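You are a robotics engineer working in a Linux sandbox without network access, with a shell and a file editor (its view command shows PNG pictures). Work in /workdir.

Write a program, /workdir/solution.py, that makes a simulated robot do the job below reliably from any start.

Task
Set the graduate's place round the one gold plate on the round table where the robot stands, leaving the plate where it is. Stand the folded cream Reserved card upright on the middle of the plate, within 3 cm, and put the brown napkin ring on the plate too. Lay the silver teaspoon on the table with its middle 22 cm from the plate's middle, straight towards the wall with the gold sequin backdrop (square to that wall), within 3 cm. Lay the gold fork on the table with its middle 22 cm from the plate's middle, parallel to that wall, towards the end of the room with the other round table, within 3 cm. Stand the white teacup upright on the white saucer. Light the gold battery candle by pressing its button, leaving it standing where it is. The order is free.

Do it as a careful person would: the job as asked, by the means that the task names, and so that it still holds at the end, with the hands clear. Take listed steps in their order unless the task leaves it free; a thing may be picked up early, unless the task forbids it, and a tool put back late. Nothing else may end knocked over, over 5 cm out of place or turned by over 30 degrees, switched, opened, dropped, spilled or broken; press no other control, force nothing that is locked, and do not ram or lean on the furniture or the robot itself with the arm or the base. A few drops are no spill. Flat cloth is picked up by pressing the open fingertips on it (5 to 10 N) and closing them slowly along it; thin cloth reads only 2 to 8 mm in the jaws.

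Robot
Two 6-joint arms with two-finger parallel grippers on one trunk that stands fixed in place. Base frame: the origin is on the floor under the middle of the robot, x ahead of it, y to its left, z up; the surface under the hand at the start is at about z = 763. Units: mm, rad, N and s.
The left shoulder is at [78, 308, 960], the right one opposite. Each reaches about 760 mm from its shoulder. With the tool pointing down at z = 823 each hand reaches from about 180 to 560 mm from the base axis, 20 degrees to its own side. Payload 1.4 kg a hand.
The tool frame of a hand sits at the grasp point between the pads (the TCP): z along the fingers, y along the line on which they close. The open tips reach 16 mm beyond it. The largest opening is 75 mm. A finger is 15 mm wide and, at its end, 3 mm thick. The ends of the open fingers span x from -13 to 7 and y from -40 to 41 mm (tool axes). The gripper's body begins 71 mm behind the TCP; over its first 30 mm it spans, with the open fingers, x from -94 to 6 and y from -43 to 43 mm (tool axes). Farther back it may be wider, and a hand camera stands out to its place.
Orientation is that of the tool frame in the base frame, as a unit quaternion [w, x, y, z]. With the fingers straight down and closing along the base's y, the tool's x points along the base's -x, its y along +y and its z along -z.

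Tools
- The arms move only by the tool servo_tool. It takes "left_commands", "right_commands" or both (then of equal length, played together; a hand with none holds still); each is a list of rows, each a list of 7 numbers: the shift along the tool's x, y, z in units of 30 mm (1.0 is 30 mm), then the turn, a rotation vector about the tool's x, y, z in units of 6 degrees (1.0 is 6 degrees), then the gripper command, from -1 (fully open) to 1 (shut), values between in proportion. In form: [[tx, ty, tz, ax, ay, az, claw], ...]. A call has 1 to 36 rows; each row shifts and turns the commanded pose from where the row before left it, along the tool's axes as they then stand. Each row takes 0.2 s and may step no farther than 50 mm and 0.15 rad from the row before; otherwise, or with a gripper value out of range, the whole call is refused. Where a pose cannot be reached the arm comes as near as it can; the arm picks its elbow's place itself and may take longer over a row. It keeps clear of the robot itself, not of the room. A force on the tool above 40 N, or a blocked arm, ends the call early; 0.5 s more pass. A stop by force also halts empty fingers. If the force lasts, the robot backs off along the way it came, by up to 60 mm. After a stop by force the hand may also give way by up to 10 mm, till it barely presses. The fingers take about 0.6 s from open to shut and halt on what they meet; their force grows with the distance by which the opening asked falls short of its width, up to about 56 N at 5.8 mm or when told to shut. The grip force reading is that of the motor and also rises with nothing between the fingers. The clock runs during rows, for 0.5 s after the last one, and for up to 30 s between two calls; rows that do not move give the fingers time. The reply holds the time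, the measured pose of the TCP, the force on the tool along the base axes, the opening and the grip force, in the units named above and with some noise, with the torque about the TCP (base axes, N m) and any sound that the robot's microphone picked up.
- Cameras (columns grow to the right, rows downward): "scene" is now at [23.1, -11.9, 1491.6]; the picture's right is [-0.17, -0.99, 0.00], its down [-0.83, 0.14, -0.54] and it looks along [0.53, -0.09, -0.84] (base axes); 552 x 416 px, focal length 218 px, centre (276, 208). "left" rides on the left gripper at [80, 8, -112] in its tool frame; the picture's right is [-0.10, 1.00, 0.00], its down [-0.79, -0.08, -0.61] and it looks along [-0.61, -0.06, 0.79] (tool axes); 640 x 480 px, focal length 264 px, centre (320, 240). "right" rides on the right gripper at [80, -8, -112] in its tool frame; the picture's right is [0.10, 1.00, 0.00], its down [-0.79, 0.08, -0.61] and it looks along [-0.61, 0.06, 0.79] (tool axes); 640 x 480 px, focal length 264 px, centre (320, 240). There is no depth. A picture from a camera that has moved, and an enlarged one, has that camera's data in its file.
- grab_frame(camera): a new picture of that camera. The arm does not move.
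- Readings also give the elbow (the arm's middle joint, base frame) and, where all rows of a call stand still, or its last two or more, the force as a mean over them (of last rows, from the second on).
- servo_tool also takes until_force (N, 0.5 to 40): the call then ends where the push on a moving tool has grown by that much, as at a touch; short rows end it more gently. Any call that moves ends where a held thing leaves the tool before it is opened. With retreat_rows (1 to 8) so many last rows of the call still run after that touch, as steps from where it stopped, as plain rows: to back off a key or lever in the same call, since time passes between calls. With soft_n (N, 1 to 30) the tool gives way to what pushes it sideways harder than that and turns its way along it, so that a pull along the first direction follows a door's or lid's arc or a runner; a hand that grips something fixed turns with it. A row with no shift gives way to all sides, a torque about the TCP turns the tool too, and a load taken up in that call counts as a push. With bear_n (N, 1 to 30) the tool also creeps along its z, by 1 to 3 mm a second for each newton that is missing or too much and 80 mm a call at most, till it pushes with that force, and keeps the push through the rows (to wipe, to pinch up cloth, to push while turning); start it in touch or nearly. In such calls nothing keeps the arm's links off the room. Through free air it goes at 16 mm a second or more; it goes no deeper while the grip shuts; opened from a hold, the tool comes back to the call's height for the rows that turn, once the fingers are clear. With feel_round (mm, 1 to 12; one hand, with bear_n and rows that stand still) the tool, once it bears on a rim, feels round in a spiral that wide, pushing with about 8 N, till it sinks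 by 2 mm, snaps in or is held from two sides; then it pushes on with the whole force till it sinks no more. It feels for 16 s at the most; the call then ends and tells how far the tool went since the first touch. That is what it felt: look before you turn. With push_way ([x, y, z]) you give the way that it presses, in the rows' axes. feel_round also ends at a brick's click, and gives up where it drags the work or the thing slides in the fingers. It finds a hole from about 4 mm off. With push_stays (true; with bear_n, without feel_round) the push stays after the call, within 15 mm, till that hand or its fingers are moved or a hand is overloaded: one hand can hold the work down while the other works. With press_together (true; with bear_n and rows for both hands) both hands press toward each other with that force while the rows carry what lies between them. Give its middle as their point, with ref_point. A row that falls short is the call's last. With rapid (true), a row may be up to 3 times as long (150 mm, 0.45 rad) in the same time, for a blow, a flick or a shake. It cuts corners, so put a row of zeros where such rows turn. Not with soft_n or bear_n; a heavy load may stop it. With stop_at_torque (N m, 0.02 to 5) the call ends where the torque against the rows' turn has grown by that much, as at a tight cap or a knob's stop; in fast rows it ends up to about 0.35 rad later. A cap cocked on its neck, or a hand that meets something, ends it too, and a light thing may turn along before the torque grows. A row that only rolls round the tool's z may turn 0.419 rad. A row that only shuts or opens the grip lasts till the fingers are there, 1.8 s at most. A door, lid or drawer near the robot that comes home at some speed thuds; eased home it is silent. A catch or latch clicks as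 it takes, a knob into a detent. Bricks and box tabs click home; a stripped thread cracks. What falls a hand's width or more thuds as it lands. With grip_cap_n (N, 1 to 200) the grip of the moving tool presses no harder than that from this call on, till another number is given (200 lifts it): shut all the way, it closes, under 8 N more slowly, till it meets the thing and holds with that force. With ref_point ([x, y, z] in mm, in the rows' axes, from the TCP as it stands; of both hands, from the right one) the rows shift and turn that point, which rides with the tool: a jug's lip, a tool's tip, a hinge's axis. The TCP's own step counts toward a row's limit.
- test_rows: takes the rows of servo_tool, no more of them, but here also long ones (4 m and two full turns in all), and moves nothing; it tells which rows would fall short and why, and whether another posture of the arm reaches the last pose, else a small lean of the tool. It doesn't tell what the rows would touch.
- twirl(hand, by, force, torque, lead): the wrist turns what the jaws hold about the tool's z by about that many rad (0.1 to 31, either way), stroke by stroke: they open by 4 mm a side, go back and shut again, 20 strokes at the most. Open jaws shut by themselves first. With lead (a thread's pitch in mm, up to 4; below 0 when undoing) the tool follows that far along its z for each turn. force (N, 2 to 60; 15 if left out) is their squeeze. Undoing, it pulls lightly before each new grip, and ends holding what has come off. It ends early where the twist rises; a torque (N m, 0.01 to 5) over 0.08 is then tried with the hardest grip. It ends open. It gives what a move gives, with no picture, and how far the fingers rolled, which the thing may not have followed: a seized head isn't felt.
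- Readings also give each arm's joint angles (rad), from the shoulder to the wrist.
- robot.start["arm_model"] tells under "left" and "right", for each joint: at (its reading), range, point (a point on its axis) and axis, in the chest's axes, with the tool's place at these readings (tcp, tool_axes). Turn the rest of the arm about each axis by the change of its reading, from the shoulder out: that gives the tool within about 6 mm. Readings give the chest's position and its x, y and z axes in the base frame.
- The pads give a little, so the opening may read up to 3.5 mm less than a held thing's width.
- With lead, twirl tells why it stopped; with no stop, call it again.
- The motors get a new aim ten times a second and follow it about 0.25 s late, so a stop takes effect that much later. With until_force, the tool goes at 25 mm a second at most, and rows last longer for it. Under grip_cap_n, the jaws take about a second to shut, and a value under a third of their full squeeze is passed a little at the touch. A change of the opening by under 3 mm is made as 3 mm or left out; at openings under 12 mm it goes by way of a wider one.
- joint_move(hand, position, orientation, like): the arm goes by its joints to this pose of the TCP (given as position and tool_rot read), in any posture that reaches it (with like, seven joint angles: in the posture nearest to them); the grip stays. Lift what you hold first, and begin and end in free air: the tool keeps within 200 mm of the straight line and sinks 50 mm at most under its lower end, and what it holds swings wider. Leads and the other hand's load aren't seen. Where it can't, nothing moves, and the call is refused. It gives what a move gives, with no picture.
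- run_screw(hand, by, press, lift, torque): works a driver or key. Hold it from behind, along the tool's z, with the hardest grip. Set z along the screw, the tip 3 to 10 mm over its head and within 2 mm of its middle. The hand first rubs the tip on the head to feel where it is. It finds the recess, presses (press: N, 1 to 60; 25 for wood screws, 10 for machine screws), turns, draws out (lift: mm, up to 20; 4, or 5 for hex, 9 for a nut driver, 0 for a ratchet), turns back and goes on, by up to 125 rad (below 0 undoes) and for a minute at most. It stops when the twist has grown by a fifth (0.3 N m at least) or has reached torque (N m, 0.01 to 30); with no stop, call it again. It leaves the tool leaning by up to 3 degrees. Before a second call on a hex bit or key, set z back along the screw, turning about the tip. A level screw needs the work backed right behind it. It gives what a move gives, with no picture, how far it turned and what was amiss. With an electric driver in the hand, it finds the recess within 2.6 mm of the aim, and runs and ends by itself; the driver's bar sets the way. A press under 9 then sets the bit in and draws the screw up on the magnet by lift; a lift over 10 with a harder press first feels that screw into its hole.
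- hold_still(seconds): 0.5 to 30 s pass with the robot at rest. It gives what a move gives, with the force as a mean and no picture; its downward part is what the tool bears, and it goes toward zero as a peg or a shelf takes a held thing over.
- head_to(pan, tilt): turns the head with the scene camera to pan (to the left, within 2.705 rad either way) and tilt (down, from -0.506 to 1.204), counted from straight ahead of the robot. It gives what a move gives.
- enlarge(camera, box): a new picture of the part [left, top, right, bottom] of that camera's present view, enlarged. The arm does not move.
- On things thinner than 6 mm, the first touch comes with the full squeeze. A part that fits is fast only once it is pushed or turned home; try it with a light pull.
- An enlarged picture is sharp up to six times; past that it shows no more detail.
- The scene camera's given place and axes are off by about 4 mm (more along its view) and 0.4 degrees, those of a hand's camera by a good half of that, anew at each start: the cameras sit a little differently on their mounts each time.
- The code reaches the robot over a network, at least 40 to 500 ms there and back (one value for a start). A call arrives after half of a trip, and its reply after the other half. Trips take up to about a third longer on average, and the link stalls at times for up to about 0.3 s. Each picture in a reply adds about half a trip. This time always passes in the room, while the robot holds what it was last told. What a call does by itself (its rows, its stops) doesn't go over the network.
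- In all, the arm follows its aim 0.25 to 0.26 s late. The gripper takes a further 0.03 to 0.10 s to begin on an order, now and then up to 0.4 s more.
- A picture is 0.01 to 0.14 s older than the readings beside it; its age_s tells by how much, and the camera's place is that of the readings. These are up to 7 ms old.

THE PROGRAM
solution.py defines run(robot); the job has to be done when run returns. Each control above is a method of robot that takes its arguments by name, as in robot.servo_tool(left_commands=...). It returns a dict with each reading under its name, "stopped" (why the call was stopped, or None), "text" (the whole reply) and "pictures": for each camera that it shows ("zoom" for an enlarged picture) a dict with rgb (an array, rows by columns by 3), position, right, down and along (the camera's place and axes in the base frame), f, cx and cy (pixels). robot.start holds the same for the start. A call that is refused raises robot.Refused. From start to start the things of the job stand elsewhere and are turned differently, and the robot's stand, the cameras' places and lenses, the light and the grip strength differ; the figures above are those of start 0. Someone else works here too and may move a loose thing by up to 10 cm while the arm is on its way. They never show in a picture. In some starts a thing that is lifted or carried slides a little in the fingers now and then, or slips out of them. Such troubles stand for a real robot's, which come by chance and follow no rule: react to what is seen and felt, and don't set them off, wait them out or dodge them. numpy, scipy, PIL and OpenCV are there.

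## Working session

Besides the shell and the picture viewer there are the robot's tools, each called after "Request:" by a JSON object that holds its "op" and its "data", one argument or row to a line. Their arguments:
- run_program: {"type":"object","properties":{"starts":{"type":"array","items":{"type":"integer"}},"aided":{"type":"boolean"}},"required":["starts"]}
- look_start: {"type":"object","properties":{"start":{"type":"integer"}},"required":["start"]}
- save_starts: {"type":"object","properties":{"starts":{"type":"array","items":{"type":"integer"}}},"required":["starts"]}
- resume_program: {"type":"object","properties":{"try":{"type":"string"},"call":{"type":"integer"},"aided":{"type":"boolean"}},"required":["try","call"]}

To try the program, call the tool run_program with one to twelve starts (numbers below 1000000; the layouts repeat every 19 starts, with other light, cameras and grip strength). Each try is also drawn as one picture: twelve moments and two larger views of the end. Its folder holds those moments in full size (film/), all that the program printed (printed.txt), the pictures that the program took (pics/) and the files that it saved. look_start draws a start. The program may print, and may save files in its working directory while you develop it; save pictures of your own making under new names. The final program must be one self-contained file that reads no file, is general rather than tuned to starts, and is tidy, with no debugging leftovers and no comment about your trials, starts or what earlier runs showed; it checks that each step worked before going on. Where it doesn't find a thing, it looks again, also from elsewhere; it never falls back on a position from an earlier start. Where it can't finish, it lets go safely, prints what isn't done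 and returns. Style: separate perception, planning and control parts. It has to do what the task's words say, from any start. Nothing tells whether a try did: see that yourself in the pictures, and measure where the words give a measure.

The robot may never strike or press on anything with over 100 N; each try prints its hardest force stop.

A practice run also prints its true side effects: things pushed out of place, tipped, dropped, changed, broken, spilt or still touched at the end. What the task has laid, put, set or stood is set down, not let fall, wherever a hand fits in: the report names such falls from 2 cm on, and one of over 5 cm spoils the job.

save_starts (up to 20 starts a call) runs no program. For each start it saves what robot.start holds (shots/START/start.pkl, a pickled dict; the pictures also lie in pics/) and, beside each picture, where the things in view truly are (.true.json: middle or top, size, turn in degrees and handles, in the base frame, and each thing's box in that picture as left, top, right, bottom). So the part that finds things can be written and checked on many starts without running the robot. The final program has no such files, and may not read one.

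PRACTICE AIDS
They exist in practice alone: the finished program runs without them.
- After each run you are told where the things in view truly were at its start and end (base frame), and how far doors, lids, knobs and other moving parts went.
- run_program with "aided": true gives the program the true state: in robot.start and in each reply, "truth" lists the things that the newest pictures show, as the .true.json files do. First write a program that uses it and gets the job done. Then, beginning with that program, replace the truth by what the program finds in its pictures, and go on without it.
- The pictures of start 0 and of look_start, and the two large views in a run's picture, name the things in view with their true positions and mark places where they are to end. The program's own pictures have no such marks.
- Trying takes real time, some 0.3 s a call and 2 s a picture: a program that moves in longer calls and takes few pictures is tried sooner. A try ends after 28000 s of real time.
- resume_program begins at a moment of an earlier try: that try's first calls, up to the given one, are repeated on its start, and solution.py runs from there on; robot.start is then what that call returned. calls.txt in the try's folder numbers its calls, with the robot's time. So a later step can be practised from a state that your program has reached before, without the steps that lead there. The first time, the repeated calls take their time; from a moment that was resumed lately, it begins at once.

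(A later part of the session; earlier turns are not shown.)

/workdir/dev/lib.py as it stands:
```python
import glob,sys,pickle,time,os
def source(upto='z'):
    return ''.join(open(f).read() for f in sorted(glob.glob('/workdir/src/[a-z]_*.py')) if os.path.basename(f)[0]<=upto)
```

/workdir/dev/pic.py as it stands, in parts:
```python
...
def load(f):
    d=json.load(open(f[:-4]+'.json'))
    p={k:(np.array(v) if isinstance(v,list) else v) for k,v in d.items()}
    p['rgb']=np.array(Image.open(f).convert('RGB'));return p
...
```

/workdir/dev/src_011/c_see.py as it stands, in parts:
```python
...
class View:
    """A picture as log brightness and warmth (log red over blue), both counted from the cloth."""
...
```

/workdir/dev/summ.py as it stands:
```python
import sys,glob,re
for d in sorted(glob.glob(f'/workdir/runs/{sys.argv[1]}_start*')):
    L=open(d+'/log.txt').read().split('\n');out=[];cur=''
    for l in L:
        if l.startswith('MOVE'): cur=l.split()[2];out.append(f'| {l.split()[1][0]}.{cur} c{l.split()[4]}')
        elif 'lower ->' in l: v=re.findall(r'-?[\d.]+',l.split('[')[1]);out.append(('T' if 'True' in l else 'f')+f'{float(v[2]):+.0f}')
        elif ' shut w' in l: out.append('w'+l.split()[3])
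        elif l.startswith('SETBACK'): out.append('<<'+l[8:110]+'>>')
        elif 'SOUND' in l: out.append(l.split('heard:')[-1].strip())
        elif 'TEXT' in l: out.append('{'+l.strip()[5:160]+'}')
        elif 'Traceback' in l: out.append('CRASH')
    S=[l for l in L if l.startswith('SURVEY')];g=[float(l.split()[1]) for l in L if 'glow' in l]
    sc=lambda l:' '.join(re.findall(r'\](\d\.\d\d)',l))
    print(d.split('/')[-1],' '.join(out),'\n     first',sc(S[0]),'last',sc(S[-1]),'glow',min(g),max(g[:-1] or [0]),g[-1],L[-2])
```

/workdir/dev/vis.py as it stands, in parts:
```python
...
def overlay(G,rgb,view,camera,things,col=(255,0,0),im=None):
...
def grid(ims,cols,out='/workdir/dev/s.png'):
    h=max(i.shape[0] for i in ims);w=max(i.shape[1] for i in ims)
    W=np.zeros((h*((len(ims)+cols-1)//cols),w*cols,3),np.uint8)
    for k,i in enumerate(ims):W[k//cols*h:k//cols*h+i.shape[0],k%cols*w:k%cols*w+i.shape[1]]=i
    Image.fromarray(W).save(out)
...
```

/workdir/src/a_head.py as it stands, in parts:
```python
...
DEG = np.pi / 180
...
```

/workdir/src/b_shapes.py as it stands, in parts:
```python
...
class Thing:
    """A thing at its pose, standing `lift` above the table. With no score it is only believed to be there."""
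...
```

Request:
{"op": "run_program", "data": {
  "starts": [23,24,25,26,27,28,29,30,31,33,34,35]
}}

```text
start 23: the program ran to its end; ended at 388 s after 256 calls; force stops 0; side effects: none; picture: runs/012_start23/film.png
truly, at the start (base frame, mm): table card middle [568.0, 87.0, 791.0], turned 0.0 degrees; charger top [431.0, -106.0, 767.0], turned -135.0 degrees; teaspoon middle [417.0, -346.0, 770.0], turned 0.0 degrees; front round table top [1025.0, -106.0, 763.0], turned -135.0 degrees; fork middle [496.0, 276.0, 771.0], turned 0.0 degrees; napkin ring middle [663.0, 202.0, 777.0], turned -163.0 degrees; teacup middle [494.0, -546.0, 794.0], turned 172.0 degrees; gold candle button middle [632.0, -99.0, 858.0], slid to -0.0 (shut 0.0, open 2.0); charger plate middle [431.0, -106.0, 772.0], turned -135.0 degrees; battery candle middle [651.0, -99.0, 825.0], turned -90.0 degrees
truly, at the end (base frame, mm): table card middle [434.0, -108.0, 795.0], turned -10.0 degrees; teaspoon middle [587.0, -258.0, 770.0], turned 21.0 degrees; front round table top [1025.0, -106.0, 763.0], turned -135.0 degrees; fork middle [590.0, 48.0, 771.0], turned -40.0 degrees; napkin ring middle [446.0, -41.0, 781.0], turned 147.0 degrees; teacup middle [661.0, -385.0, 800.0], turned 160.0 degrees; gold candle button middle [632.0, -99.0, 858.0], slid to -0.0 (shut 0.0, open 2.0)
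truly, parts that move: gold candle button slides from 0 (shut) to 2 (open) mm: -0 at the start, -0 to 0.1 on the way, -0 at the end
The place is set.

start 24: the program ran to its end; ended at 430 s after 312 calls; force stops 0; side effects: none; picture: runs/012_start24/film.png
truly, at the start (base frame, mm): table card middle [516.0, 55.0, 791.0], turned 0.0 degrees; charger top [396.0, -212.0, 767.0], turned -135.0 degrees; teaspoon middle [355.0, -525.0, 770.0], turned 0.0 degrees; front round table top [990.0, -212.0, 763.0], turned -135.0 degrees; fork middle [441.0, 214.0, 771.0], turned 0.0 degrees; napkin ring middle [665.0, 158.0, 777.0], turned -50.0 degrees; teacup middle [473.0, -659.0, 794.0], turned -125.0 degrees; gold candle button middle [596.0, -205.0, 858.0], slid to -0.0 (shut 0.0, open 2.0); charger plate middle [396.0, -212.0, 772.0], turned -135.0 degrees; battery candle middle [615.0, -205.0, 825.0], turned -90.0 degrees
truly, at the end (base frame, mm): table card middle [397.0, -213.0, 795.0], turned -10.0 degrees; charger top [396.0, -212.0, 767.0], turned -135.0 degrees; teaspoon middle [550.0, -367.0, 770.0], turned 20.0 degrees; front round table top [990.0, -212.0, 763.0], turned -135.0 degrees; fork middle [553.0, -58.0, 771.0], turned -41.0 degrees; napkin ring middle [410.0, -145.0, 781.0], turned -127.0 degrees; teacup middle [666.0, -532.0, 800.0], turned -138.0 degrees; saucer top [666.0, -529.0, 769.0], turned 149.0 degrees; gold candle button middle [596.0, -205.0, 858.0], slid to -0.0 (shut 0.0, open 2.0)
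truly, parts that move: gold candle button slides from 0 (shut) to 2 (open) mm: -0 at the start, -0 to 0.7 on the way, -0 at the end
The place is set.

start 25: the program ran to its end; ended at 394 s after 293 calls; force stops 0; side effects: none; picture: runs/012_start25/film.png
truly, at the start (base frame, mm): table card middle [577.0, 76.0, 791.0], turned 0.0 degrees; charger top [396.0, -141.0, 767.0], turned -135.0 degrees; teaspoon middle [382.0, -382.0, 770.0], turned 0.0 degrees; front round table top [990.0, -141.0, 763.0], turned -135.0 degrees; fork middle [469.0, 257.0, 771.0], turned 0.0 degrees; napkin ring middle [616.0, 221.0, 777.0], turned 1.0 degrees; teacup middle [495.0, -616.0, 794.0], turned -8.0 degrees; gold candle button middle [596.0, -134.0, 858.0], slid to -0.0 (shut 0.0, open 2.0); charger plate middle [396.0, -141.0, 772.0], turned -135.0 degrees; battery candle middle [615.0, -134.0, 825.0], turned -90.0 degrees; saucer middle [643.0, -406.0, 773.0], turned -40.0 degrees
truly, at the end (base frame, mm): table card middle [397.0, -141.0, 795.0], turned -11.0 degrees; teaspoon middle [549.0, -298.0, 770.0], turned 19.0 degrees; front round table top [990.0, -141.0, 763.0], turned -135.0 degrees; fork middle [557.0, 9.0, 771.0], turned -31.0 degrees; napkin ring middle [412.0, -72.0, 781.0], turned -47.0 degrees; teacup middle [664.0, -408.0, 800.0], turned -2.0 degrees; saucer top [644.0, -406.0, 769.0], turned -41.0 degrees; gold candle button middle [596.0, -134.0, 858.0], slid to -0.0 (shut 0.0, open 2.0)
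truly, parts that move: gold candle button slides from 0 (shut) to 2 (open) mm: -0 at the start, -0 to 0.6 on the way, -0 at the end
The place is set.

start 26: the program ran to its end; ended at 557 s after 336 calls; force stops 0; side effects: none; picture: runs/012_start26/film.png
truly, at the start (base frame, mm): table card middle [474.0, 78.0, 791.0], turned 0.0 degrees; charger top [396.0, -141.0, 767.0], turned -135.0 degrees; teaspoon middle [348.0, -440.0, 770.0], turned 0.0 degrees; front round table top [990.0, -141.0, 763.0], turned -135.0 degrees; fork middle [467.0, 324.0, 771.0], turned 0.0 degrees; napkin ring middle [624.0, 188.0, 777.0], turned 115.0 degrees; teacup middle [491.0, -566.0, 794.0], turned 155.0 degrees; gold candle button middle [596.0, -134.0, 858.0], slid to -0.0 (shut 0.0, open 2.0); charger plate middle [396.0, -141.0, 772.0], turned -135.0 degrees; battery candle middle [615.0, -134.0, 825.0], turned -90.0 degrees
truly, at the end (base frame, mm): table card middle [398.0, -142.0, 795.0], turned 0.0 degrees; charger top [396.0, -141.0, 767.0], turned -135.0 degrees; teaspoon middle [549.0, -298.0, 770.0], turned 19.0 degrees; fork middle [556.0, 11.0, 771.0], turned -31.0 degrees; napkin ring middle [387.0, -71.0, 781.0], turned 68.0 degrees; teacup middle [642.0, -471.0, 800.0], turned -173.0 degrees; saucer top [644.0, -463.0, 769.0], turned -28.0 degrees; gold candle button middle [596.0, -134.0, 858.0], slid to -0.0 (shut 0.0, open 2.0)
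truly, parts that move: gold candle button slides from 0 (shut) to 2 (open) mm: -0 at the start, -0 to 1.2 on the way, -0 at the end
The place is set.

start 27: the program ran to its end; ended at 520 s after 367 calls; force stops 0; side effects: none; picture: runs/012_start27/film.png
truly, at the start (base frame, mm): table card middle [438.0, 42.0, 791.0], turned 0.0 degrees; charger top [361.0, -177.0, 767.0], turned -135.0 degrees; teaspoon middle [346.0, -417.0, 770.0], turned 0.0 degrees; front round table top [955.0, -177.0, 763.0], turned -135.0 degrees; fork middle [447.0, 228.0, 771.0], turned 0.0 degrees; napkin ring middle [581.0, 186.0, 777.0], turned 84.0 degrees; teacup middle [419.0, -625.0, 794.0], turned -178.0 degrees; gold candle button middle [561.0, -170.0, 858.0], slid to -0.0 (shut 0.0, open 2.0); charger plate middle [361.0, -177.0, 772.0], turned -135.0 degrees; battery candle middle [580.0, -170.0, 825.0], turned -90.0 degrees; saucer middle [616.0, -511.0, 773.0], turned -43.0 degrees
truly, at the end (base frame, mm): table card middle [359.0, -174.0, 795.0], turned 0.0 degrees; charger top [361.0, -177.0, 767.0], turned -135.0 degrees; teaspoon middle [513.0, -331.0, 770.0], turned 19.0 degrees; front round table top [955.0, -177.0, 763.0], turned -135.0 degrees; fork middle [515.0, -23.0, 771.0], turned -30.0 degrees; napkin ring middle [349.0, -105.0, 781.0], turned 72.0 degrees; teacup middle [616.0, -527.0, 800.0], turned -171.0 degrees; saucer top [625.0, -516.0, 769.0], turned -45.0 degrees; gold candle button middle [561.0, -170.0, 858.0], slid to -0.0 (shut 0.0, open 2.0)
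truly, parts that move: gold candle button slides from 0 (shut) to 2 (open) mm: -0 at the start, -0 to 0.5 on the way, -0 at the end
Setback: the fork is not where it was.
The place is set.

start 28: the program ran to its end; ended at 437 s after 298 calls; force stops 0; side effects: none; picture: runs/012_start28/film.png
truly, at the start (base frame, mm): table card middle [484.0, 55.0, 791.0], turned 0.0 degrees; charger top [361.0, -177.0, 767.0], turned -135.0 degrees; teaspoon middle [347.0, -417.0, 770.0], turned 0.0 degrees; front round table top [955.0, -177.0, 763.0], turned -135.0 degrees; fork middle [416.0, 259.0, 771.0], turned 0.0 degrees; napkin ring middle [587.0, 200.0, 777.0], turned -79.0 degrees; teacup middle [428.0, -606.0, 794.0], turned -37.0 degrees; gold candle button middle [561.0, -170.0, 858.0], slid to -0.0 (shut 0.0, open 2.0); charger plate middle [361.0, -177.0, 772.0], turned -135.0 degrees; battery candle middle [580.0, -170.0, 825.0], turned -90.0 degrees; saucer middle [573.0, -444.0, 773.0], turned -43.0 degrees
truly, at the end (base frame, mm): table card middle [367.0, -178.0, 795.0], turned -9.0 degrees; charger top [361.0, -177.0, 767.0], turned -135.0 degrees; teaspoon middle [515.0, -331.0, 770.0], turned 18.0 degrees; front round table top [955.0, -177.0, 763.0], turned -135.0 degrees; fork middle [519.0, -25.0, 771.0], turned -31.0 degrees; napkin ring middle [374.0, -106.0, 781.0], turned -106.0 degrees; teacup middle [588.0, -456.0, 800.0], turned -31.0 degrees; saucer top [573.0, -444.0, 769.0], turned -44.0 degrees; gold candle button middle [561.0, -170.0, 858.0], slid to -0.0 (shut 0.0, open 2.0)
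truly, parts that move: gold candle button slides from 0 (shut) to 2 (open) mm: -0 at the start, -0 to 1 on the way, -0 at the end
Setback: the left arm was stopped: stopped in row 6 (left hand): the held thing left the tool; the commanded pose is now the measured one.
Setback: the left arm was stopped: stopped in row 10 (left hand): the held thing left the tool; the commanded pose is now the measured one.
The place is set.

start 29: the program ran to its end; ended at 446 s after 312 calls; force stops 0; side effects: none; picture: runs/012_start29/film.png
truly, at the start (base frame, mm): table card middle [509.0, 113.0, 791.0], turned 0.0 degrees; charger top [431.0, -106.0, 767.0], turned -135.0 degrees; teaspoon middle [417.0, -346.0, 770.0], turned 0.0 degrees; front round table top [1025.0, -106.0, 763.0], turned -135.0 degrees; fork middle [554.0, 307.0, 771.0], turned 0.0 degrees; napkin ring middle [728.0, 225.0, 777.0], turned -73.0 degrees; teacup middle [504.0, -541.0, 794.0], turned -149.0 degrees; saucer top [667.0, -445.0, 769.0], turned 61.0 degrees; gold candle button middle [632.0, -99.0, 858.0], slid to -0.0 (shut 0.0, open 2.0); charger plate middle [431.0, -106.0, 772.0], turned -135.0 degrees; battery candle middle [651.0, -99.0, 825.0], turned -90.0 degrees
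truly, at the end (base frame, mm): table card middle [433.0, -109.0, 795.0], turned -10.0 degrees; teaspoon middle [588.0, -259.0, 770.0], turned 19.0 degrees; fork middle [589.0, 49.0, 771.0], turned -30.0 degrees; napkin ring middle [447.0, -42.0, 781.0], turned -132.0 degrees; teacup middle [662.0, -450.0, 800.0], turned -165.0 degrees; saucer top [669.0, -443.0, 769.0], turned 60.0 degrees; gold candle button middle [632.0, -99.0, 858.0], slid to -0.0 (shut 0.0, open 2.0)
truly, parts that move: gold candle button slides from 0 (shut) to 2 (open) mm: -0 at the start, -0 to 0.7 on the way, -0 at the end
The place is set.

start 30: the program ran to its end; ended at 402 s after 289 calls; force stops 0; side effects: none; picture: runs/012_start30/film.png
truly, at the start (base frame, mm): table card middle [538.0, 120.0, 791.0], turned 0.0 degrees; charger top [431.0, -106.0, 767.0], turned -135.0 degrees; teaspoon middle [417.0, -346.0, 770.0], turned 0.0 degrees; front round table top [1025.0, -106.0, 763.0], turned -135.0 degrees; fork middle [587.0, 313.0, 771.0], turned 0.0 degrees; napkin ring middle [684.0, 202.0, 777.0], turned -28.0 degrees; teacup middle [518.0, -554.0, 794.0], turned 140.0 degrees; gold candle button middle [632.0, -99.0, 858.0], slid to -0.0 (shut 0.0, open 2.0); charger plate middle [431.0, -106.0, 772.0], turned -135.0 degrees; battery candle middle [651.0, -99.0, 825.0], turned -90.0 degrees
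truly, at the end (base frame, mm): table card middle [432.0, -107.0, 795.0], turned -10.0 degrees; teaspoon middle [583.0, -261.0, 770.0], turned 19.0 degrees; front round table top [1025.0, -106.0, 763.0], turned -135.0 degrees; fork middle [590.0, 45.0, 771.0], turned -40.0 degrees; napkin ring middle [444.0, -36.0, 781.0], turned -85.0 degrees; teacup middle [649.0, -393.0, 800.0], turned 134.0 degrees; saucer top [650.0, -401.0, 769.0], turned 128.0 degrees; gold candle button middle [632.0, -99.0, 858.0], slid to -0.0 (shut 0.0, open 2.0)
truly, parts that move: gold candle button slides from 0 (shut) to 2 (open) mm: -0 at the start, -0 to 0.2 on the way, -0 at the end
Setback: the fork is not where it was.
Setback: the fork is not where it was.
The place is set.

start 31: the program ran to its end; ended at 381 s after 292 calls; force stops 0; side effects: none; picture: runs/012_start31/film.png
truly, at the start (base frame, mm): table card middle [438.0, 43.0, 791.0], turned 0.0 degrees; charger top [361.0, -177.0, 767.0], turned -135.0 degrees; teaspoon middle [347.0, -417.0, 770.0], turned 0.0 degrees; front round table top [955.0, -177.0, 763.0], turned -135.0 degrees; fork middle [448.0, 244.0, 771.0], turned 0.0 degrees; napkin ring middle [555.0, 111.0, 777.0], turned -87.0 degrees; teacup middle [412.0, -623.0, 794.0], turned -144.0 degrees; saucer top [605.0, -509.0, 769.0], turned 85.0 degrees; gold candle button middle [561.0, -170.0, 858.0], slid to -0.0 (shut 0.0, open 2.0); charger plate middle [361.0, -177.0, 772.0], turned -135.0 degrees; battery candle middle [580.0, -170.0, 825.0], turned -90.0 degrees; saucer middle [605.0, -509.0, 773.0], turned 85.0 degrees
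truly, at the end (base frame, mm): table card middle [365.0, -175.0, 795.0], turned 1.0 degrees; charger top [361.0, -177.0, 767.0], turned -135.0 degrees; teaspoon middle [516.0, -331.0, 770.0], turned 20.0 degrees; front round table top [955.0, -177.0, 763.0], turned -135.0 degrees; fork middle [518.0, -25.0, 771.0], turned -30.0 degrees; napkin ring middle [350.0, -109.0, 781.0], turned -93.0 degrees; teacup middle [603.0, -517.0, 800.0], turned -146.0 degrees; saucer top [606.0, -507.0, 769.0], turned 87.0 degrees; gold candle button middle [561.0, -170.0, 858.0], slid to -0.0 (shut 0.0, open 2.0)
truly, parts that move: gold candle button slides from 0 (shut) to 2 (open) mm: -0 at the start, -0 to 0.7 on the way, -0 at the end
Setback: the right hand does not see the plate.
Setback: the right arm was stopped: stopped in row 1 (right hand): the held thing left the tool; the commanded pose is now the measured one.
The place is set.

start 33: the program ran to its end; ended at 619 s after 411 calls; force stops 0; side effects: none; picture: runs/012_start33/film.png
truly, at the start (base frame, mm): table card middle [539.0, 84.0, 791.0], turned 0.0 degrees; charger top [431.0, -177.0, 767.0], turned -135.0 degrees; teaspoon middle [374.0, -456.0, 770.0], turned 0.0 degrees; front round table top [1025.0, -177.0, 763.0], turned -135.0 degrees; fork middle [461.0, 245.0, 771.0], turned 0.0 degrees; napkin ring middle [699.0, 110.0, 777.0], turned -6.0 degrees; teacup middle [477.0, -621.0, 794.0], turned -88.0 degrees; gold candle button middle [632.0, -170.0, 858.0], slid to -0.0 (shut 0.0, open 2.0); charger plate middle [431.0, -177.0, 772.0], turned -135.0 degrees; battery candle middle [651.0, -170.0, 825.0], turned -90.0 degrees
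truly, at the end (base frame, mm): table card middle [434.0, -179.0, 795.0], turned -30.0 degrees; teaspoon middle [584.0, -333.0, 770.0], turned 22.0 degrees; front round table top [1025.0, -177.0, 763.0], turned -135.0 degrees; fork middle [592.0, -25.0, 771.0], turned -40.0 degrees; napkin ring middle [466.0, -117.0, 781.0], turned -59.0 degrees; teacup middle [667.0, -449.0, 800.0], turned -91.0 degrees; gold candle button middle [632.0, -170.0, 858.0], slid to -0.0 (shut 0.0, open 2.0)
truly, parts that move: gold candle button slides from 0 (shut) to 2 (open) mm: -0 at the start, -0 to 1.3 on the way, -0 at the end
Setback: the right hand does not see the plate.
Setback: the right arm was stopped: stopped in row 4 (right hand): the held thing left the tool; the commanded pose is now the measured one.
The place is set.

start 34: the program ran to its end; ended at 443 s after 261 calls; force stops 0; side effects: none; picture: runs/012_start34/film.png
truly, at the start (base frame, mm): table card middle [605.0, 108.0, 791.0], turned 0.0 degrees; charger top [431.0, -106.0, 767.0], turned -135.0 degrees; teaspoon middle [392.0, -421.0, 770.0], turned 0.0 degrees; front round table top [1025.0, -106.0, 763.0], turned -135.0 degrees; fork middle [507.0, 275.0, 771.0], turned 0.0 degrees; napkin ring middle [718.0, 245.0, 777.0], turned -54.0 degrees; teacup middle [507.0, -565.0, 794.0], turned -135.0 degrees; gold candle button middle [632.0, -99.0, 858.0], slid to -0.0 (shut 0.0, open 2.0); charger plate middle [431.0, -106.0, 772.0], turned -135.0 degrees; battery candle middle [651.0, -99.0, 825.0], turned -90.0 degrees
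truly, at the end (base frame, mm): table card middle [435.0, -106.0, 795.0], turned 1.0 degrees; charger top [431.0, -106.0, 767.0], turned -135.0 degrees; teaspoon middle [585.0, -261.0, 770.0], turned 20.0 degrees; front round table top [1025.0, -106.0, 763.0], turned -135.0 degrees; fork middle [591.0, 46.0, 771.0], turned -40.0 degrees; napkin ring middle [419.0, -39.0, 781.0], turned -112.0 degrees; teacup middle [617.0, -426.0, 800.0], turned -141.0 degrees; saucer top [617.0, -415.0, 769.0], turned -55.0 degrees; gold candle button middle [632.0, -99.0, 858.0], slid to -0.0 (shut 0.0, open 2.0)
truly, parts that move: gold candle button slides from 0 (shut) to 2 (open) mm: -0 at the start, -0 to 0.4 on the way, -0 at the end
The place is set.

start 35: the program ran to its end; ended at 420 s after 234 calls; force stops 0; side effects: table card was let fall 5 cm into its place; picture: runs/012_start35/film.png
truly, at the start (base frame, mm): table card middle [566.0, 91.0, 791.0], turned 0.0 degrees; charger top [396.0, -141.0, 767.0], turned -135.0 degrees; teaspoon middle [382.0, -382.0, 770.0], turned 0.0 degrees; front round table top [990.0, -141.0, 763.0], turned -135.0 degrees; fork middle [437.0, 233.0, 771.0], turned 0.0 degrees; napkin ring middle [660.0, 187.0, 777.0], turned -151.0 degrees; teacup middle [429.0, -549.0, 794.0], turned -5.0 degrees; gold candle button middle [596.0, -134.0, 858.0], slid to -0.0 (shut 0.0, open 2.0); charger plate middle [396.0, -141.0, 772.0], turned -135.0 degrees; battery candle middle [615.0, -134.0, 825.0], turned -90.0 degrees; saucer middle [562.0, -423.0, 773.0], turned 127.0 degrees
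truly, at the end (base frame, mm): table card middle [403.0, -144.0, 795.0], turned 1.0 degrees; charger top [396.0, -141.0, 767.0], turned -135.0 degrees; teaspoon middle [551.0, -298.0, 770.0], turned 19.0 degrees; fork middle [553.0, 11.0, 771.0], turned -30.0 degrees; napkin ring middle [389.0, -217.0, 781.0], turned -176.0 degrees; teacup middle [577.0, -431.0, 800.0], turned -14.0 degrees; saucer top [562.0, -423.0, 769.0], turned 127.0 degrees; gold candle button middle [596.0, -134.0, 858.0], slid to -0.0 (shut 0.0, open 2.0)
truly, parts that move: gold candle button slides from 0 (shut) to 2 (open) mm: -0 at the start, -0 to 1.1 on the way, -0 at the end
Setback: the card is not where it was.
Setback: the left arm was stopped: stopped in row 18 (left hand): the held thing left the tool; the commanded pose is now the measured one.
The place is set.
```

```bash
cd /workdir/dev; python3 summ.py 012 | sed 's/stopped in row//; s/; the commanded pose is now the measured one//g' | cut -c1-700
```

```text
012_start23 | l.ring c1.5 f+1 w45.2 T-0 | l.card c0.6 f-0 w12.2 T+2 | l.fork c0.5 T-1 w9.2 T-1 | r.spoon c0.2 T-2 w5.4 T+1 | r.cup c0.5 f-0 w5.6 T+21 | r.cup c0.5 f+0 w4.7 T+18 click T+0 
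     first 0.78 0.83 0.83 0.87 0.88 0.70 0.69 0.58 last 0.78 0.55 0.37 0.89 0.84 0.68 0.52 0.64 glow -0.22 -0.21 0.31 real 395 s
012_start24 | l.ring c1.3 f-2 w45.4 f-3 | r.card c0.8 f-2 w16.5 f-4 | l.fork c0.6 T-2 w8.9 T+1 | r.spoon c0.1 T-0 w5.1 f-3 | r.cup c0.6 f-0 w5.1 T+19 | r.cup c0.7 f-1 w7.0 T+19 | r.cup c0.7 f-0 w5.7 T+21 | r.cup c0.7 f+0 w5.7 T+16 click T-1 
     first 0.74 0.84 0.82 0.90 0.88 0.73 0.66 0.54 last 0.74 0.46 0.30 0.91 0.74 0.61 0.52 0.59 glow -0.18 -0.16 0.36 real 480 s
012_start25 | l.ring c0.9 f-0 w45.2 f-3 | l.card c0.4 f-1 w15.6 f-3 | l.fork c0.4 T+3 w9.1 T-1 | r.spoon c0.1 T-1 w5.1 T-2 | r.cup c0.4 f-2 w8.4 T+18 | r.cup c0.5 f-2 w4.9 T+17 | r.cup c0.4 f-0 w4.2 T+19 click T+0 
     first 0.81 0.85 0.80 0.87 0.88 0.71 0.60 0.53 last 0.81 0.49 0.43 0.89 0.74 0.61 0.45 0.55 glow -0.19 -0.18 0.43 real 444 s
012_start26 | l.ring c0.9 f-1 w45.2 f-3 | r.card c0.4 f-2 w16.0 f-4 | l.fork c0.4 T+2 w8.7 T-1 | r.spoon c0.1 T+0 w4.9 f-3 | r.cup c0.4 f-0 w7.6 T+23 | r.cup c0.5 f-1 w7.2 T+20 | r.cup c0.5 f-2 w5.3 T+15 | r.cup c0.4 f+0 w4.6 T+19 | r.cup c0.4 f-0 w4.6 T+21 click T+1 
     first 0.80 0.85 0.84 0.89 0.91 0.74 0.66 0.56 last 0.80 0.51 0.62 0.88 0.81 0.62 0.51 0.63 glow -0.2 -0.18 0.41 real 551 s
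012_start27 | l.ring c0.7 f+0 w45.6 f-3 | r.card c0.1 f-0 w15.0 f-3 | l.fork c0.4 <<the fork is not where it was>> | l.fork c0.3 T-1 w8.8 T-1 | r.spoon c0.1 T-2 w4.9 T-3 | r.cup c0.4 f+1 w7.7 T+24 | r.cup c0.5 f+0 w9.4 T+17 | r.cup c0.5 f-3 w7.0 T+14 | r.cup c0.5 f+0 w5.8 T+16 | r.cup c0.5 f-1 w4.9 T+17 click T+1 
     first 0.80 0.86 0.79 0.91 0.92 0.73 0.60 0.55 last 0.80 0.49 0.43 0.88 0.80 0.68 0.48 0.52 glow -0.17 -0.15 0.4 real 541 s
012_start28 | l.ring c0.8 f-3 w44.6 {58 [' 6 (left hand): the held thing left the tool']} <<the left arm was stopped: stopped in row 6 (left hand): the held thing left the tool; the commanded po>> | l.ring c0.8 f-1 w45.3 f-4 | r.card c0.4 f-7 w18.0 f-3 | l.fork c0.4 T+1 w9.0 {145 ['stopped in row 10 (left hand): the held thing left the tool']} <<the left arm was stopped: stopped in row 10 (left hand): the held thing left the tool; the commanded p>> | l.fork c0.3 T+2 w8.7 T-0 | r.spoon c0.1 T-3 w5.3 f-3 | r.cup c0.1 f-0 w9.0 T+20 | r.cup c0.1 f-1 w5.9 T+24 click T+1 
     first 0.80 0.84 0.80 0.88 0.89 0.72 0.62 0.56 last 0.80 0.48 0.64 0.86 0.85 0.64 0.47 0.48 glow -0.24 -0.23 0.39 real 446 s
012_start29 | l.ring c2.5 f+1 w44.6 f-4 | l.card c0.7 f-2 w13.6 T+1 | l.fork c0.5 T+1 w8.8 T-0 | r.spoon c0.2 T-2 w5.2 f-3 | r.cup c0.5 f+0 w5.6 T+21 | r.cup c0.6 f-1 w5.6 T+22 | r.cup c0.6 f-2 w5.6 T+16 | r.cup c0.5 f+1 w4.8 T+17 click T+0 
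     first 0.79 0.85 0.85 0.92 0.91 0.77 0.69 0.60 last 0.79 0.54 0.49 0.92 0.80 0.69 0.56 0.62 glow -0.21 -0.2 0.44 real 459 s
012_start30 | l.ring c1.5 f-2 w45.1 f-3 | l.card c0.3 f-1 w14.5 T-1 | l.fork c0.5 <<the fork is not where it was>> | l.fork c0.5 <<the fork is not where it was>> | l.fork c0.5 T-1 w9.0 T-0 | l.fork c0.5 T+1 w9.0 T+1 | r.spoon c0.2 T-2 w5.3 T-2 | r.cup c0.4 f+1 w4.6 T+21 click T-1 
     first 0.80 0.84 0.82 0.90 0.92 0.73 0.62 0.55 last 0.80 0.51 0.35 0.89 0.84 0.69 0.49 0.55 glow -0.21 -0.19 0.41 real 447 s
012_start31 <<the right hand does not see the plate>> | l.ring c0.6 f-5 w44.4 f-3 | r.card c0.2 f-2 w13.5 T-2 | l.fork c0.4 T+1 w9.0 T-1 | r.spoon c0.2 T-2 w5.1 f-3 | r.cup c0.2 f+0 w6.6 {204 [' 1 (right hand): the held thing left the tool']} <<the right arm was stopped: stopped in row 1 (right hand): the held thing left the tool; the commanded >> | r.cup c0.2 f-1 w5.1 T+18 | r.cup c0.3 f+0 w4.2 T+17 click T+0 
     first 0.81 0.85 0.82 0.90 0.91 0.74 0.65 0.58 last 0.81 0.50 0.46 0.85 0.82 0.66 0.53 0.53 glow -0.23 -0.21 0.38 real 442 s
012_start33 <<the right hand does not see the plate>> | l.ring c2.4 f-0 w45.2 f-4 | l.card c0.8 f+0 w11.7 T+2 | l.fork c0.7 T-0 w9.1 T-0 | r.spoon c0.1 T-3 w4.9 {163 [' 4 (right hand): the held thing left the tool']} <<the right arm was stopped: stopped in row 4 (right hand): the held thing left the tool; the commanded >> | r.spoon c0.1 T-2 w4.9 T-1 | r.cup c0.4 f-2 w6.2 T+20 | r.cup c0.5 f-2 w6.5 T+18 | r.cup c0.5 f-0 w7.0 T+17 | r.cup c0.5 f-1 w5.7 T+18 | r.cup c0.5 f-2 w6.2 T+15 | r.cup c0.5 f-1 w5.2 T+16 click T+0 
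     first 0.78 0.84 0.84 0.89 0.89 0.73 0.67 0.59 last 0.78 0.48 0.64 0.92 0.51 0.68 0.50 0.42 glow -0.23 -0.21 0.44 real 641 s
012_start34 | l.ring c2.7 f-3 w44.6 f-4 | l.card c0.5 f+0 w13.5 T+0 | l.fork c0.5 T-2 w9.4 T-0 | r.spoon c0.2 T-1 w5.1 T-2 | r.cup c0.2 f-0 w5.5 T+20 | r.cup c0.3 f+1 w4.3 T+18 click T-2 
     first 0.81 0.84 0.86 0.88 0.90 0.71 0.61 0.57 last 0.81 0.47 0.45 0.89 0.82 0.70 0.46 0.58 glow -0.21 -0.2 0.34 real 437 s
012_start35 | l.ring c1.7 f-4 w44.2 f-4 | l.card c0.4 <<the card is not where it was>> | l.card c0.5 f+1 w9.2 {105 [' 18 (left hand): the held thing left the tool']} thud <<the left arm was stopped: stopped in row 18 (left hand): the held thing left the tool; the commanded p>> | l.fork c0.4 T+2 w8.6 T-2 | r.spoon c0.1 T-4 w5.3 T-2 | r.cup c0.0 f-0 w7.3 T+22 click T-1 
     first 0.68 0.82 0.77 0.85 0.81 0.70 0.71 0.57 last 0.68 0.50 0.53 0.88 0.63 0.66 0.51 0.59 glow -0.22 -0.21 0.42 real 415 s
```

```bash
cd /workdir/runs; awk '/^MOVE.* card /{f=1} /^MOVE.* fork /{f=0} f' 012_start35/log.txt | cut -c1-210
```

```text
MOVE left card cost 0.4 [-1.1  0.  40.   0.  30.   0. ] [ 390.7 -141.3  350. ]
    78 open w 43.2
    79 l at [527.  91. 886.   0.  30.  -0.] miss [0.8 1.5 2.8] lead [-0.   0.6  0.8 -0.5] m 0.35 w 43.2
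   look 81 innov [-0.3  0.4 -0.2  2.   0.   0.4] plate:0.00[-0.8 -1. ] candle:0.78[1.  1.5] card:0.85[-0.1  2.6]
    82 l at [556.  95. 839.   1.  30.  -0.] miss [1.2 3.  1.6] lead [ 0.1  0.8 -0.3 -0.4] m 0.34 w 43.2
   look 84 innov [ 0.   0.2 -0.2  0.3 -0.9  0.8] plate:0.00[-0.3 -0.1] candle:0.50[1.1 2.7]
SETBACK the card is not where it was
    85 l at [556.  95. 874.   0.  29.   0.] miss [-1.3  1.  -5.6] lead [ 0.1 -0.8 -0.5  0.3] m 0.30 w 43.2
    86 l at [150. 550. 985.  68.  15.  -0.] miss [-0.1 -0.5  0.2] lead [ 0.2 -0.6  0.4  0.4] m 0.42 w 43.2
   confirm 89 card 0.24 [613.4 100.5] -> (0.46, array([652.1,  99. ,   0.1]))
SURVEY 89 plate[ 391 -141   -7]0.68 candle[ 607 -133  179]0.82 saucer[ 558 -421    5]0.77 card[652  99   0]0.46 ring[ 381 -215 -373]0.63 fork[427 229   0]0.70 cup[ 414 -546   -4]0.71 spoon[ 378 -380    0]0.57
   glow -0.21
LIT 90 False
MOVE left card cost 0.5 [ 2.1  0.  40.   0.  45.   0. ] [ 390.7 -141.3    0. ]
    91 open w 43.2
    92 l at [603.  98. 886.  -0.  45.  -0.] miss [-0.8 -1.2  3. ] lead [-0.1  1.1 -0.1  0. ] m 0.38 w 43.2
   look 94 innov [-0.   0.2 -0.2  0.6 -1.  -0.5] card:0.78[-1.1  2.2]
    95 l at [654. 103. 837.   0.  45.   0.] miss [1.3 2.1 0. ] lead [ 0.1  1.  -1.   0.9] m 0.29 w 43.2
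   look 97 innov [ 0.2  0.1 -0.  -0.3 -0.5 -0. ] card:0.74[0.5 1.3]
    98 l at [653. 104. 815.  -0.  45.   0.] miss [-0.3  1.2  0.2] lead [ 0.1  1.1 -0.  -0.1] m 0.30 w 43.2
    99 l at [650. 100. 807.  -1.  44.   0.] miss [-3.3 -2.5 -3.8] lead [-0.   0.6  0.6 -1.2] m 0.30 w 43.2
    100 l at [656. 103. 804.  -0.  46.  -0.] miss [2.7 0.9 0.9] lead [ 0.2  0.8  0.3 -0.2] m 0.31 w 43.2
    101 l at [653. 102. 804.  -0.  45.   0.] miss [-0.3 -0.9  0.7] lead [-0.1  0.9 -0.5  0.1] m 0.30 w 43.2
   lower -> False [-0.3 -0.9  0.7]
    102 shut w 9.2 20.1 [655.4 101.8 805.2   0.1  45.4   0.1]
    103 l at [655. 103. 842.   0.  45.   0.] miss [-0.5  0.7 -7. ] lead [-0.2 -1.  -0.5  0.3] m 0.28 w 9.2
    104 l at [655. 103. 847.   0.  45.   0.] miss [-0.4  0.7 -2.4] lead [-0.2 -1.3  0.1 -0.1] m 0.27 w 9.2
   TEXT 105 ['stopped in row 18 (left hand): the held thing left the tool; the commanded pose is now the measured one']
   STOP 105 stopped in row 18 (left hand): the held thing left the tool; the commanded pose is now the measured one
   SOUND 105 heard: thud
SETBACK the left arm was stopped: stopped in row 18 (left hand): the held thing left the tool; the commanded pose is now the measured one
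    107 open w 34.0
    108 l at [ 393. -143.  894.   -0.   45.   -1.] miss [-0.3  1.5 -3.7] lead [-0.  -0.8 -0.8  0.4] m 0.27 w 34.0
    109 l at [151. 550. 988.  68.  15.   0.] miss [1.4 0.  3.3] lead [ 0.7 -0.5  0.7  0.1] m 0.42 w 34.0
   confirm 112 card 0.81 [ 398.5 -144.6] -> (0.88, array([ 398.5, -144.1,    0.8]))
SURVEY 112 plate[ 391 -141   -7]0.68 candle[ 607 -133  179]0.82 saucer[ 558 -421    5]0.77 card[ 399 -144    1]0.88 ring[ 381 -215 -373]0.63 fork[427 229   0]0.70 cup[ 414 -546   -4]0.71 spoon[ 378 -380    0]0.
   glow -0.22
LIT 113 False
```

```bash
cd /workdir/dev; python3 t_held.py 012_start23 012_start30 012_start34 012_start35; python3 - <<'EOF'
from PIL import Image
m=Image.open('/workdir/dev/s.png');m.resize((1200,960),Image.LANCZOS).save('/workdir/dev/s.png')
EOF
```

```text
012_start23 [-32.6 -17.6  41.  120.   40.   14. ] 225 308 223    lower -> True [ 4.3 -2.2 17.9]
012_start30 [ 11.7 -35.1  41.  200.   40.   14. ] 260 346 206    lower -> True [ 8.4  0.7 20.7]
012_start34 [-37.    1.1  41.  270.   30.  -14. ] 229 811 247    lower -> True [ 6.5 -2.1 17.7]
012_start35 [  8.7 -36.2  41.   20.   15.  -14. ] 204 748 277    lower -> True [ 2.2 -4.2 21.8]
```

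View /workdir/dev/s.png

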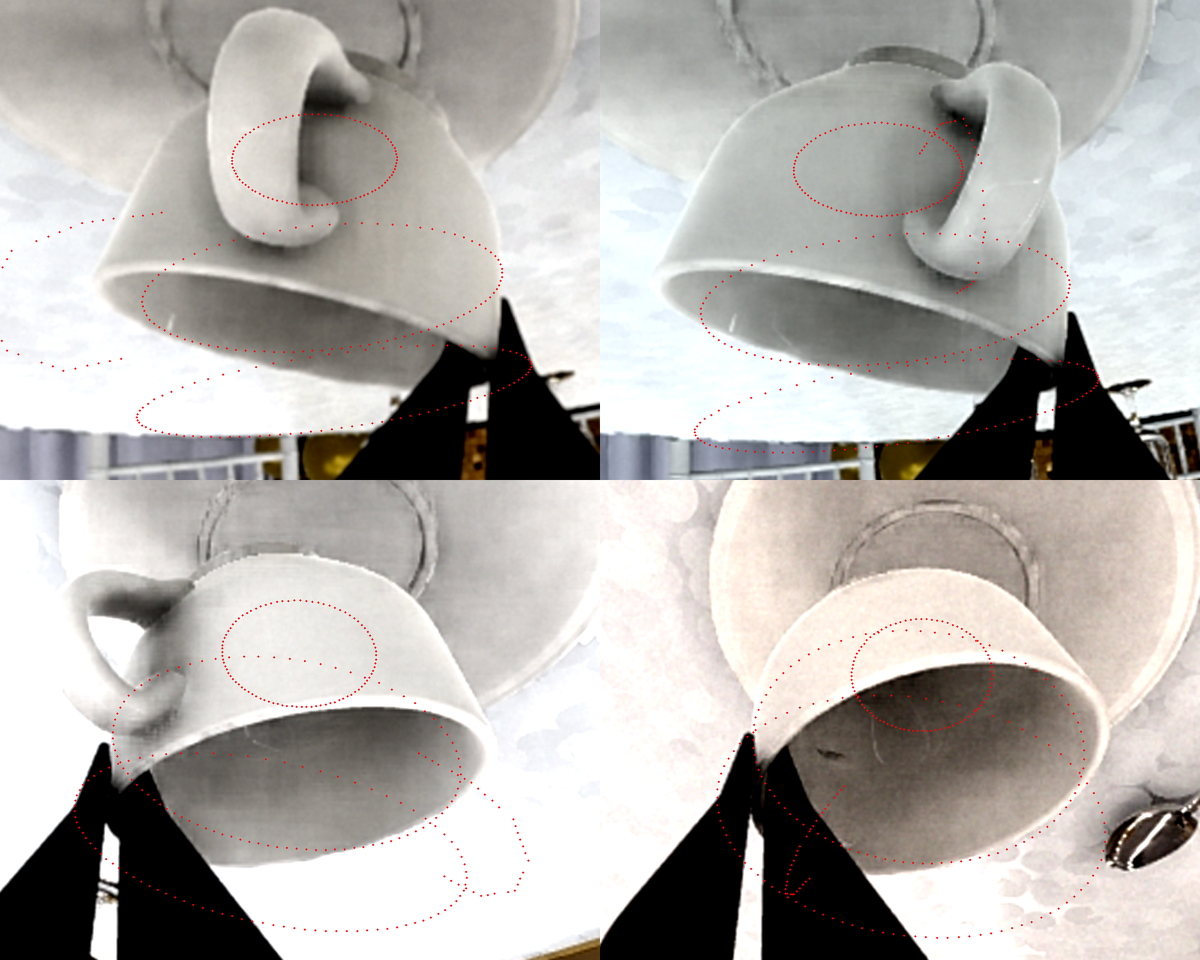

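```bash
cd /workdir/dev; sed -i 's/^    r=\[r for r in recs if r\[.held.\] is not None\]\[-1\]/    hold[5]=-np.sign(hold[5])*8*DEG;hold[:2]*=40.5\/np.linalg.norm(hold[:2])\n&/' t_held.py; python3 t_held.py 012_start23 012_start35 011_start19 011_start20 011_start22 011_start32 >/dev/null; python3 - <<'EOF'
from PIL import Image
m=Image.open('/workdir/dev/s.png');m.resize((1000,1200),Image.LANCZOS).save('/workdir/dev/s.png')
EOF
```

```text
(no output)
```

View /workdir/dev/s.png

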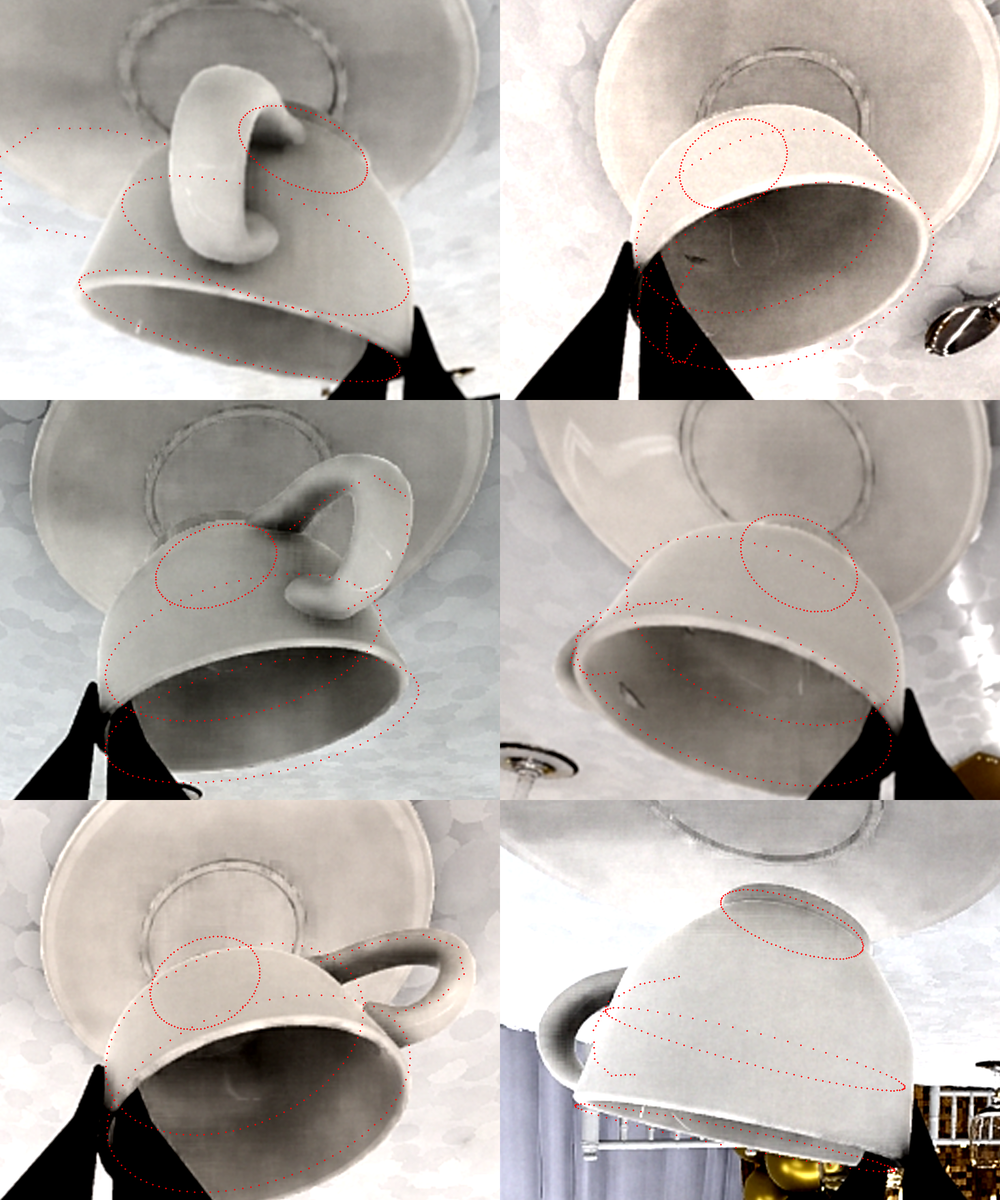

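```bash
cd /workdir/runs; for r in 31 33; do grep -B4 -A12 "does not see" 012_start$r/log.txt | grep -E "look|SETB" | cut -c1-200; done;  for r in 27 30; do grep -B3 -A8 "fork is not" 012_start$r/log.txt | grep -E "look|SETB|confirm" | cut -c1-200; done; grep -E "confirm.* fork" 012_start30/log.txt | cut -c1-150
```

```text
   look 29 innov [ -1.3   5.9  -3.   -9.  -11.3   2. ] candle:0.31[ 0. -0.] saucer:0.36[-0.2  1. ] spoon:0.30[-0.7 -0.8]
SETBACK the right hand does not see the plate
   look 36 innov [ 0.1  0.1 -0.2  0.6  0.9 -2. ] plate:0.00[ 0.3 -0.5] candle:0.31[-0.5 -1. ] saucer:0.41[-0.5  1.6] spoon:0.28[-0.2  0.3]
   look 39 innov [ 0.4  0.4  0.  -2.   2.8 -1.7] plate:0.00[ 0.8 -0.5] candle:0.29[-44.6 -14.5] card:0.54[ 0.1 -0.6]
   look 28 innov [ -1.4   3.2   1.2 -13.9  -6.    4. ] candle:0.36[0.5 0.7] saucer:0.53[-0.6 -0.5]
SETBACK the right hand does not see the plate
   look 35 innov [-0.2 -0.2 -0.2  3.   0.3 -3.6] plate:0.00[-1.1  0.3] candle:0.51[ 1.9 -0.5] saucer:0.63[0.5 0.3]
   look 38 innov [-0.4  0.5  0.1 -1.1 -2.  -1.3] plate:0.00[-0.6 -0.2] candle:0.27[ 1.  -0.6] saucer:0.36[-0.6  0.1] card:0.57[0.7 2.2]
   look 107 innov [-0.7 -0.4 -0.1 -0.4 -1.6  9. ] candle:0.45[-1.7  5.5] fork:0.51[ 2.  -0.1]
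   look 110 innov [-0.  0. -0. -0. -0.  0.] 
SETBACK the fork is not where it was
   confirm 115 fork 0.06 [413.2 191.3] -> None
   confirm 116 fork 0.52 [421.2 160. ] -> (0.7, array([422. , 159.9, 356.5]))
   look 115 innov [ 0.1 -0.1  0.1 -0.2  1.1  3.3] fork:0.46[ 0.8 -0.9]
   look 118 innov [ 0. -0.  0.  0. -0. -0.] 
SETBACK the fork is not where it was
   confirm 123 fork 0.07 [528.4 276.1] -> None
   confirm 124 fork 0.43 [586.2 244.9] -> (0.48, array([585.2, 245.5, 168. ]))
   look 129 innov [-0.1  0.3  0.1  0.8 -0.3  0.5] candle:0.80[-1.4  0.7]
SETBACK the fork is not where it was
   confirm 134 fork 0.41 [586.8 243.9] -> (0.48, array([586.5, 245.1, 168. ]))
   confirm 22 fork 0.52 [587.3 315.1] -> (0.73, array([587.8, 315.4,  -0. ]))
   confirm 123 fork 0.07 [528.4 276.1] -> None
   confirm 124 fork 0.43 [586.2 244.9] -> (0.48, array([585.2, 245.5, 168. ]))
   confirm 134 fork 0.41 [586.8 243.9] -> (0.48, array([586.5, 245.1, 168. ]))
   confirm 169 fork 0.41 [600.1  41.1] -> None
   confirm 170 fork 0.47 [606.9  38.4] -> (0.67, array([607.4,  38.4, 330.5]))
   confirm 205 fork 0.48 [591.3  46.8] -> (0.69, array([591.8,  46.3, -40.3]))
```

```bash
cd /workdir/dev; cat > showconf.py <<'EOF'
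# showconf.py run:n:kind ... : survey close-ups with the fitted outline and tone
from lib import *
exec(source('h'))
import vis,re
ims=[]
for a in sys.argv[1:]:
    run,n,kind=a.split(':');n=int(n)
    recs,pics=pickle.load(open(f'/workdir/runs/{run}/looks.pkl','rb'))
    l=[l for l in open(f'/workdir/runs/{run}/log.txt') if l.startswith(f'   confirm {n} ')][0]
    pose=np.array(re.findall(r'array\(\[([^\]]*)\]',l)[0].split(','),float)*[1,1,DEG]
    p=dict(pics[n]);p['rgb']=cv2.imdecode(p['png'],1);v=View(p)
    t=Thing(kind.rstrip('+'),pose,{'ring+':4.0,'card+':4.0,'cup+':6.0}.get(kind,0))
    ims.append(vis.overlay(globals(),p['rgb'],v,v.camera,[t],(0,255,0)))
vis.grid(ims,min(3,len(ims)))
EOF
cd ../runs; grep -hE "confirm.* ring" 012_start33/log.txt 012_start35/log.txt 012_start24/log.txt| cut -c1-120
```

```text
   confirm 21 ring 0.71 [686.7 109.4] -> (0.89, array([688.1, 109.6,   9.5]))
   confirm 81 ring 0.45 [ 454.5 -115.1] -> (0.51, array([ 453.3, -114.6, -396.2]))
   confirm 21 ring 0.62 [647.4 184. ] -> (0.81, array([649. , 183.9,  12.4]))
   confirm 76 ring 0.57 [ 382.3 -216.1] -> (0.63, array([ 381.5, -214.8, -372.6]))
   confirm 21 ring 0.68 [663.5 157.9] -> (0.88, array([663.5, 159. ,   6.7]))
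   confirm 75 ring 0.64 [ 408.4 -143. ] -> (0.74, array([ 407.5, -143.1, -429.8]))
```

```bash
cd /workdir/dev; python3 showconf.py 012_start33:81:ring+ 012_start35:76:ring+ 012_start24:75:ring+; grep -m1 SURVEY ../runs/012_start33/log.txt | cut -c1-250;  grep -m1 SURVEY ../runs/012_start35/log.txt | cut -c1-250
```

```text
SURVEY 24 plate[ 423 -175  -14]0.78 candle[ 640 -168  178]0.84 saucer[ 652 -444    8]0.84 card[529  84   0]0.89 ring[688 110  10]0.89 fork[451 244   0]0.73 cup[ 467 -607  -84]0.67 spoon[ 365 -454    0]0.59
SURVEY 24 plate[ 391 -141   -7]0.68 candle[ 607 -133  179]0.82 saucer[ 558 -421    5]0.77 card[556  90   0]0.85 ring[649 184  12]0.81 fork[427 229   0]0.70 cup[ 414 -546   -4]0.71 spoon[ 378 -380    0]0.57
```

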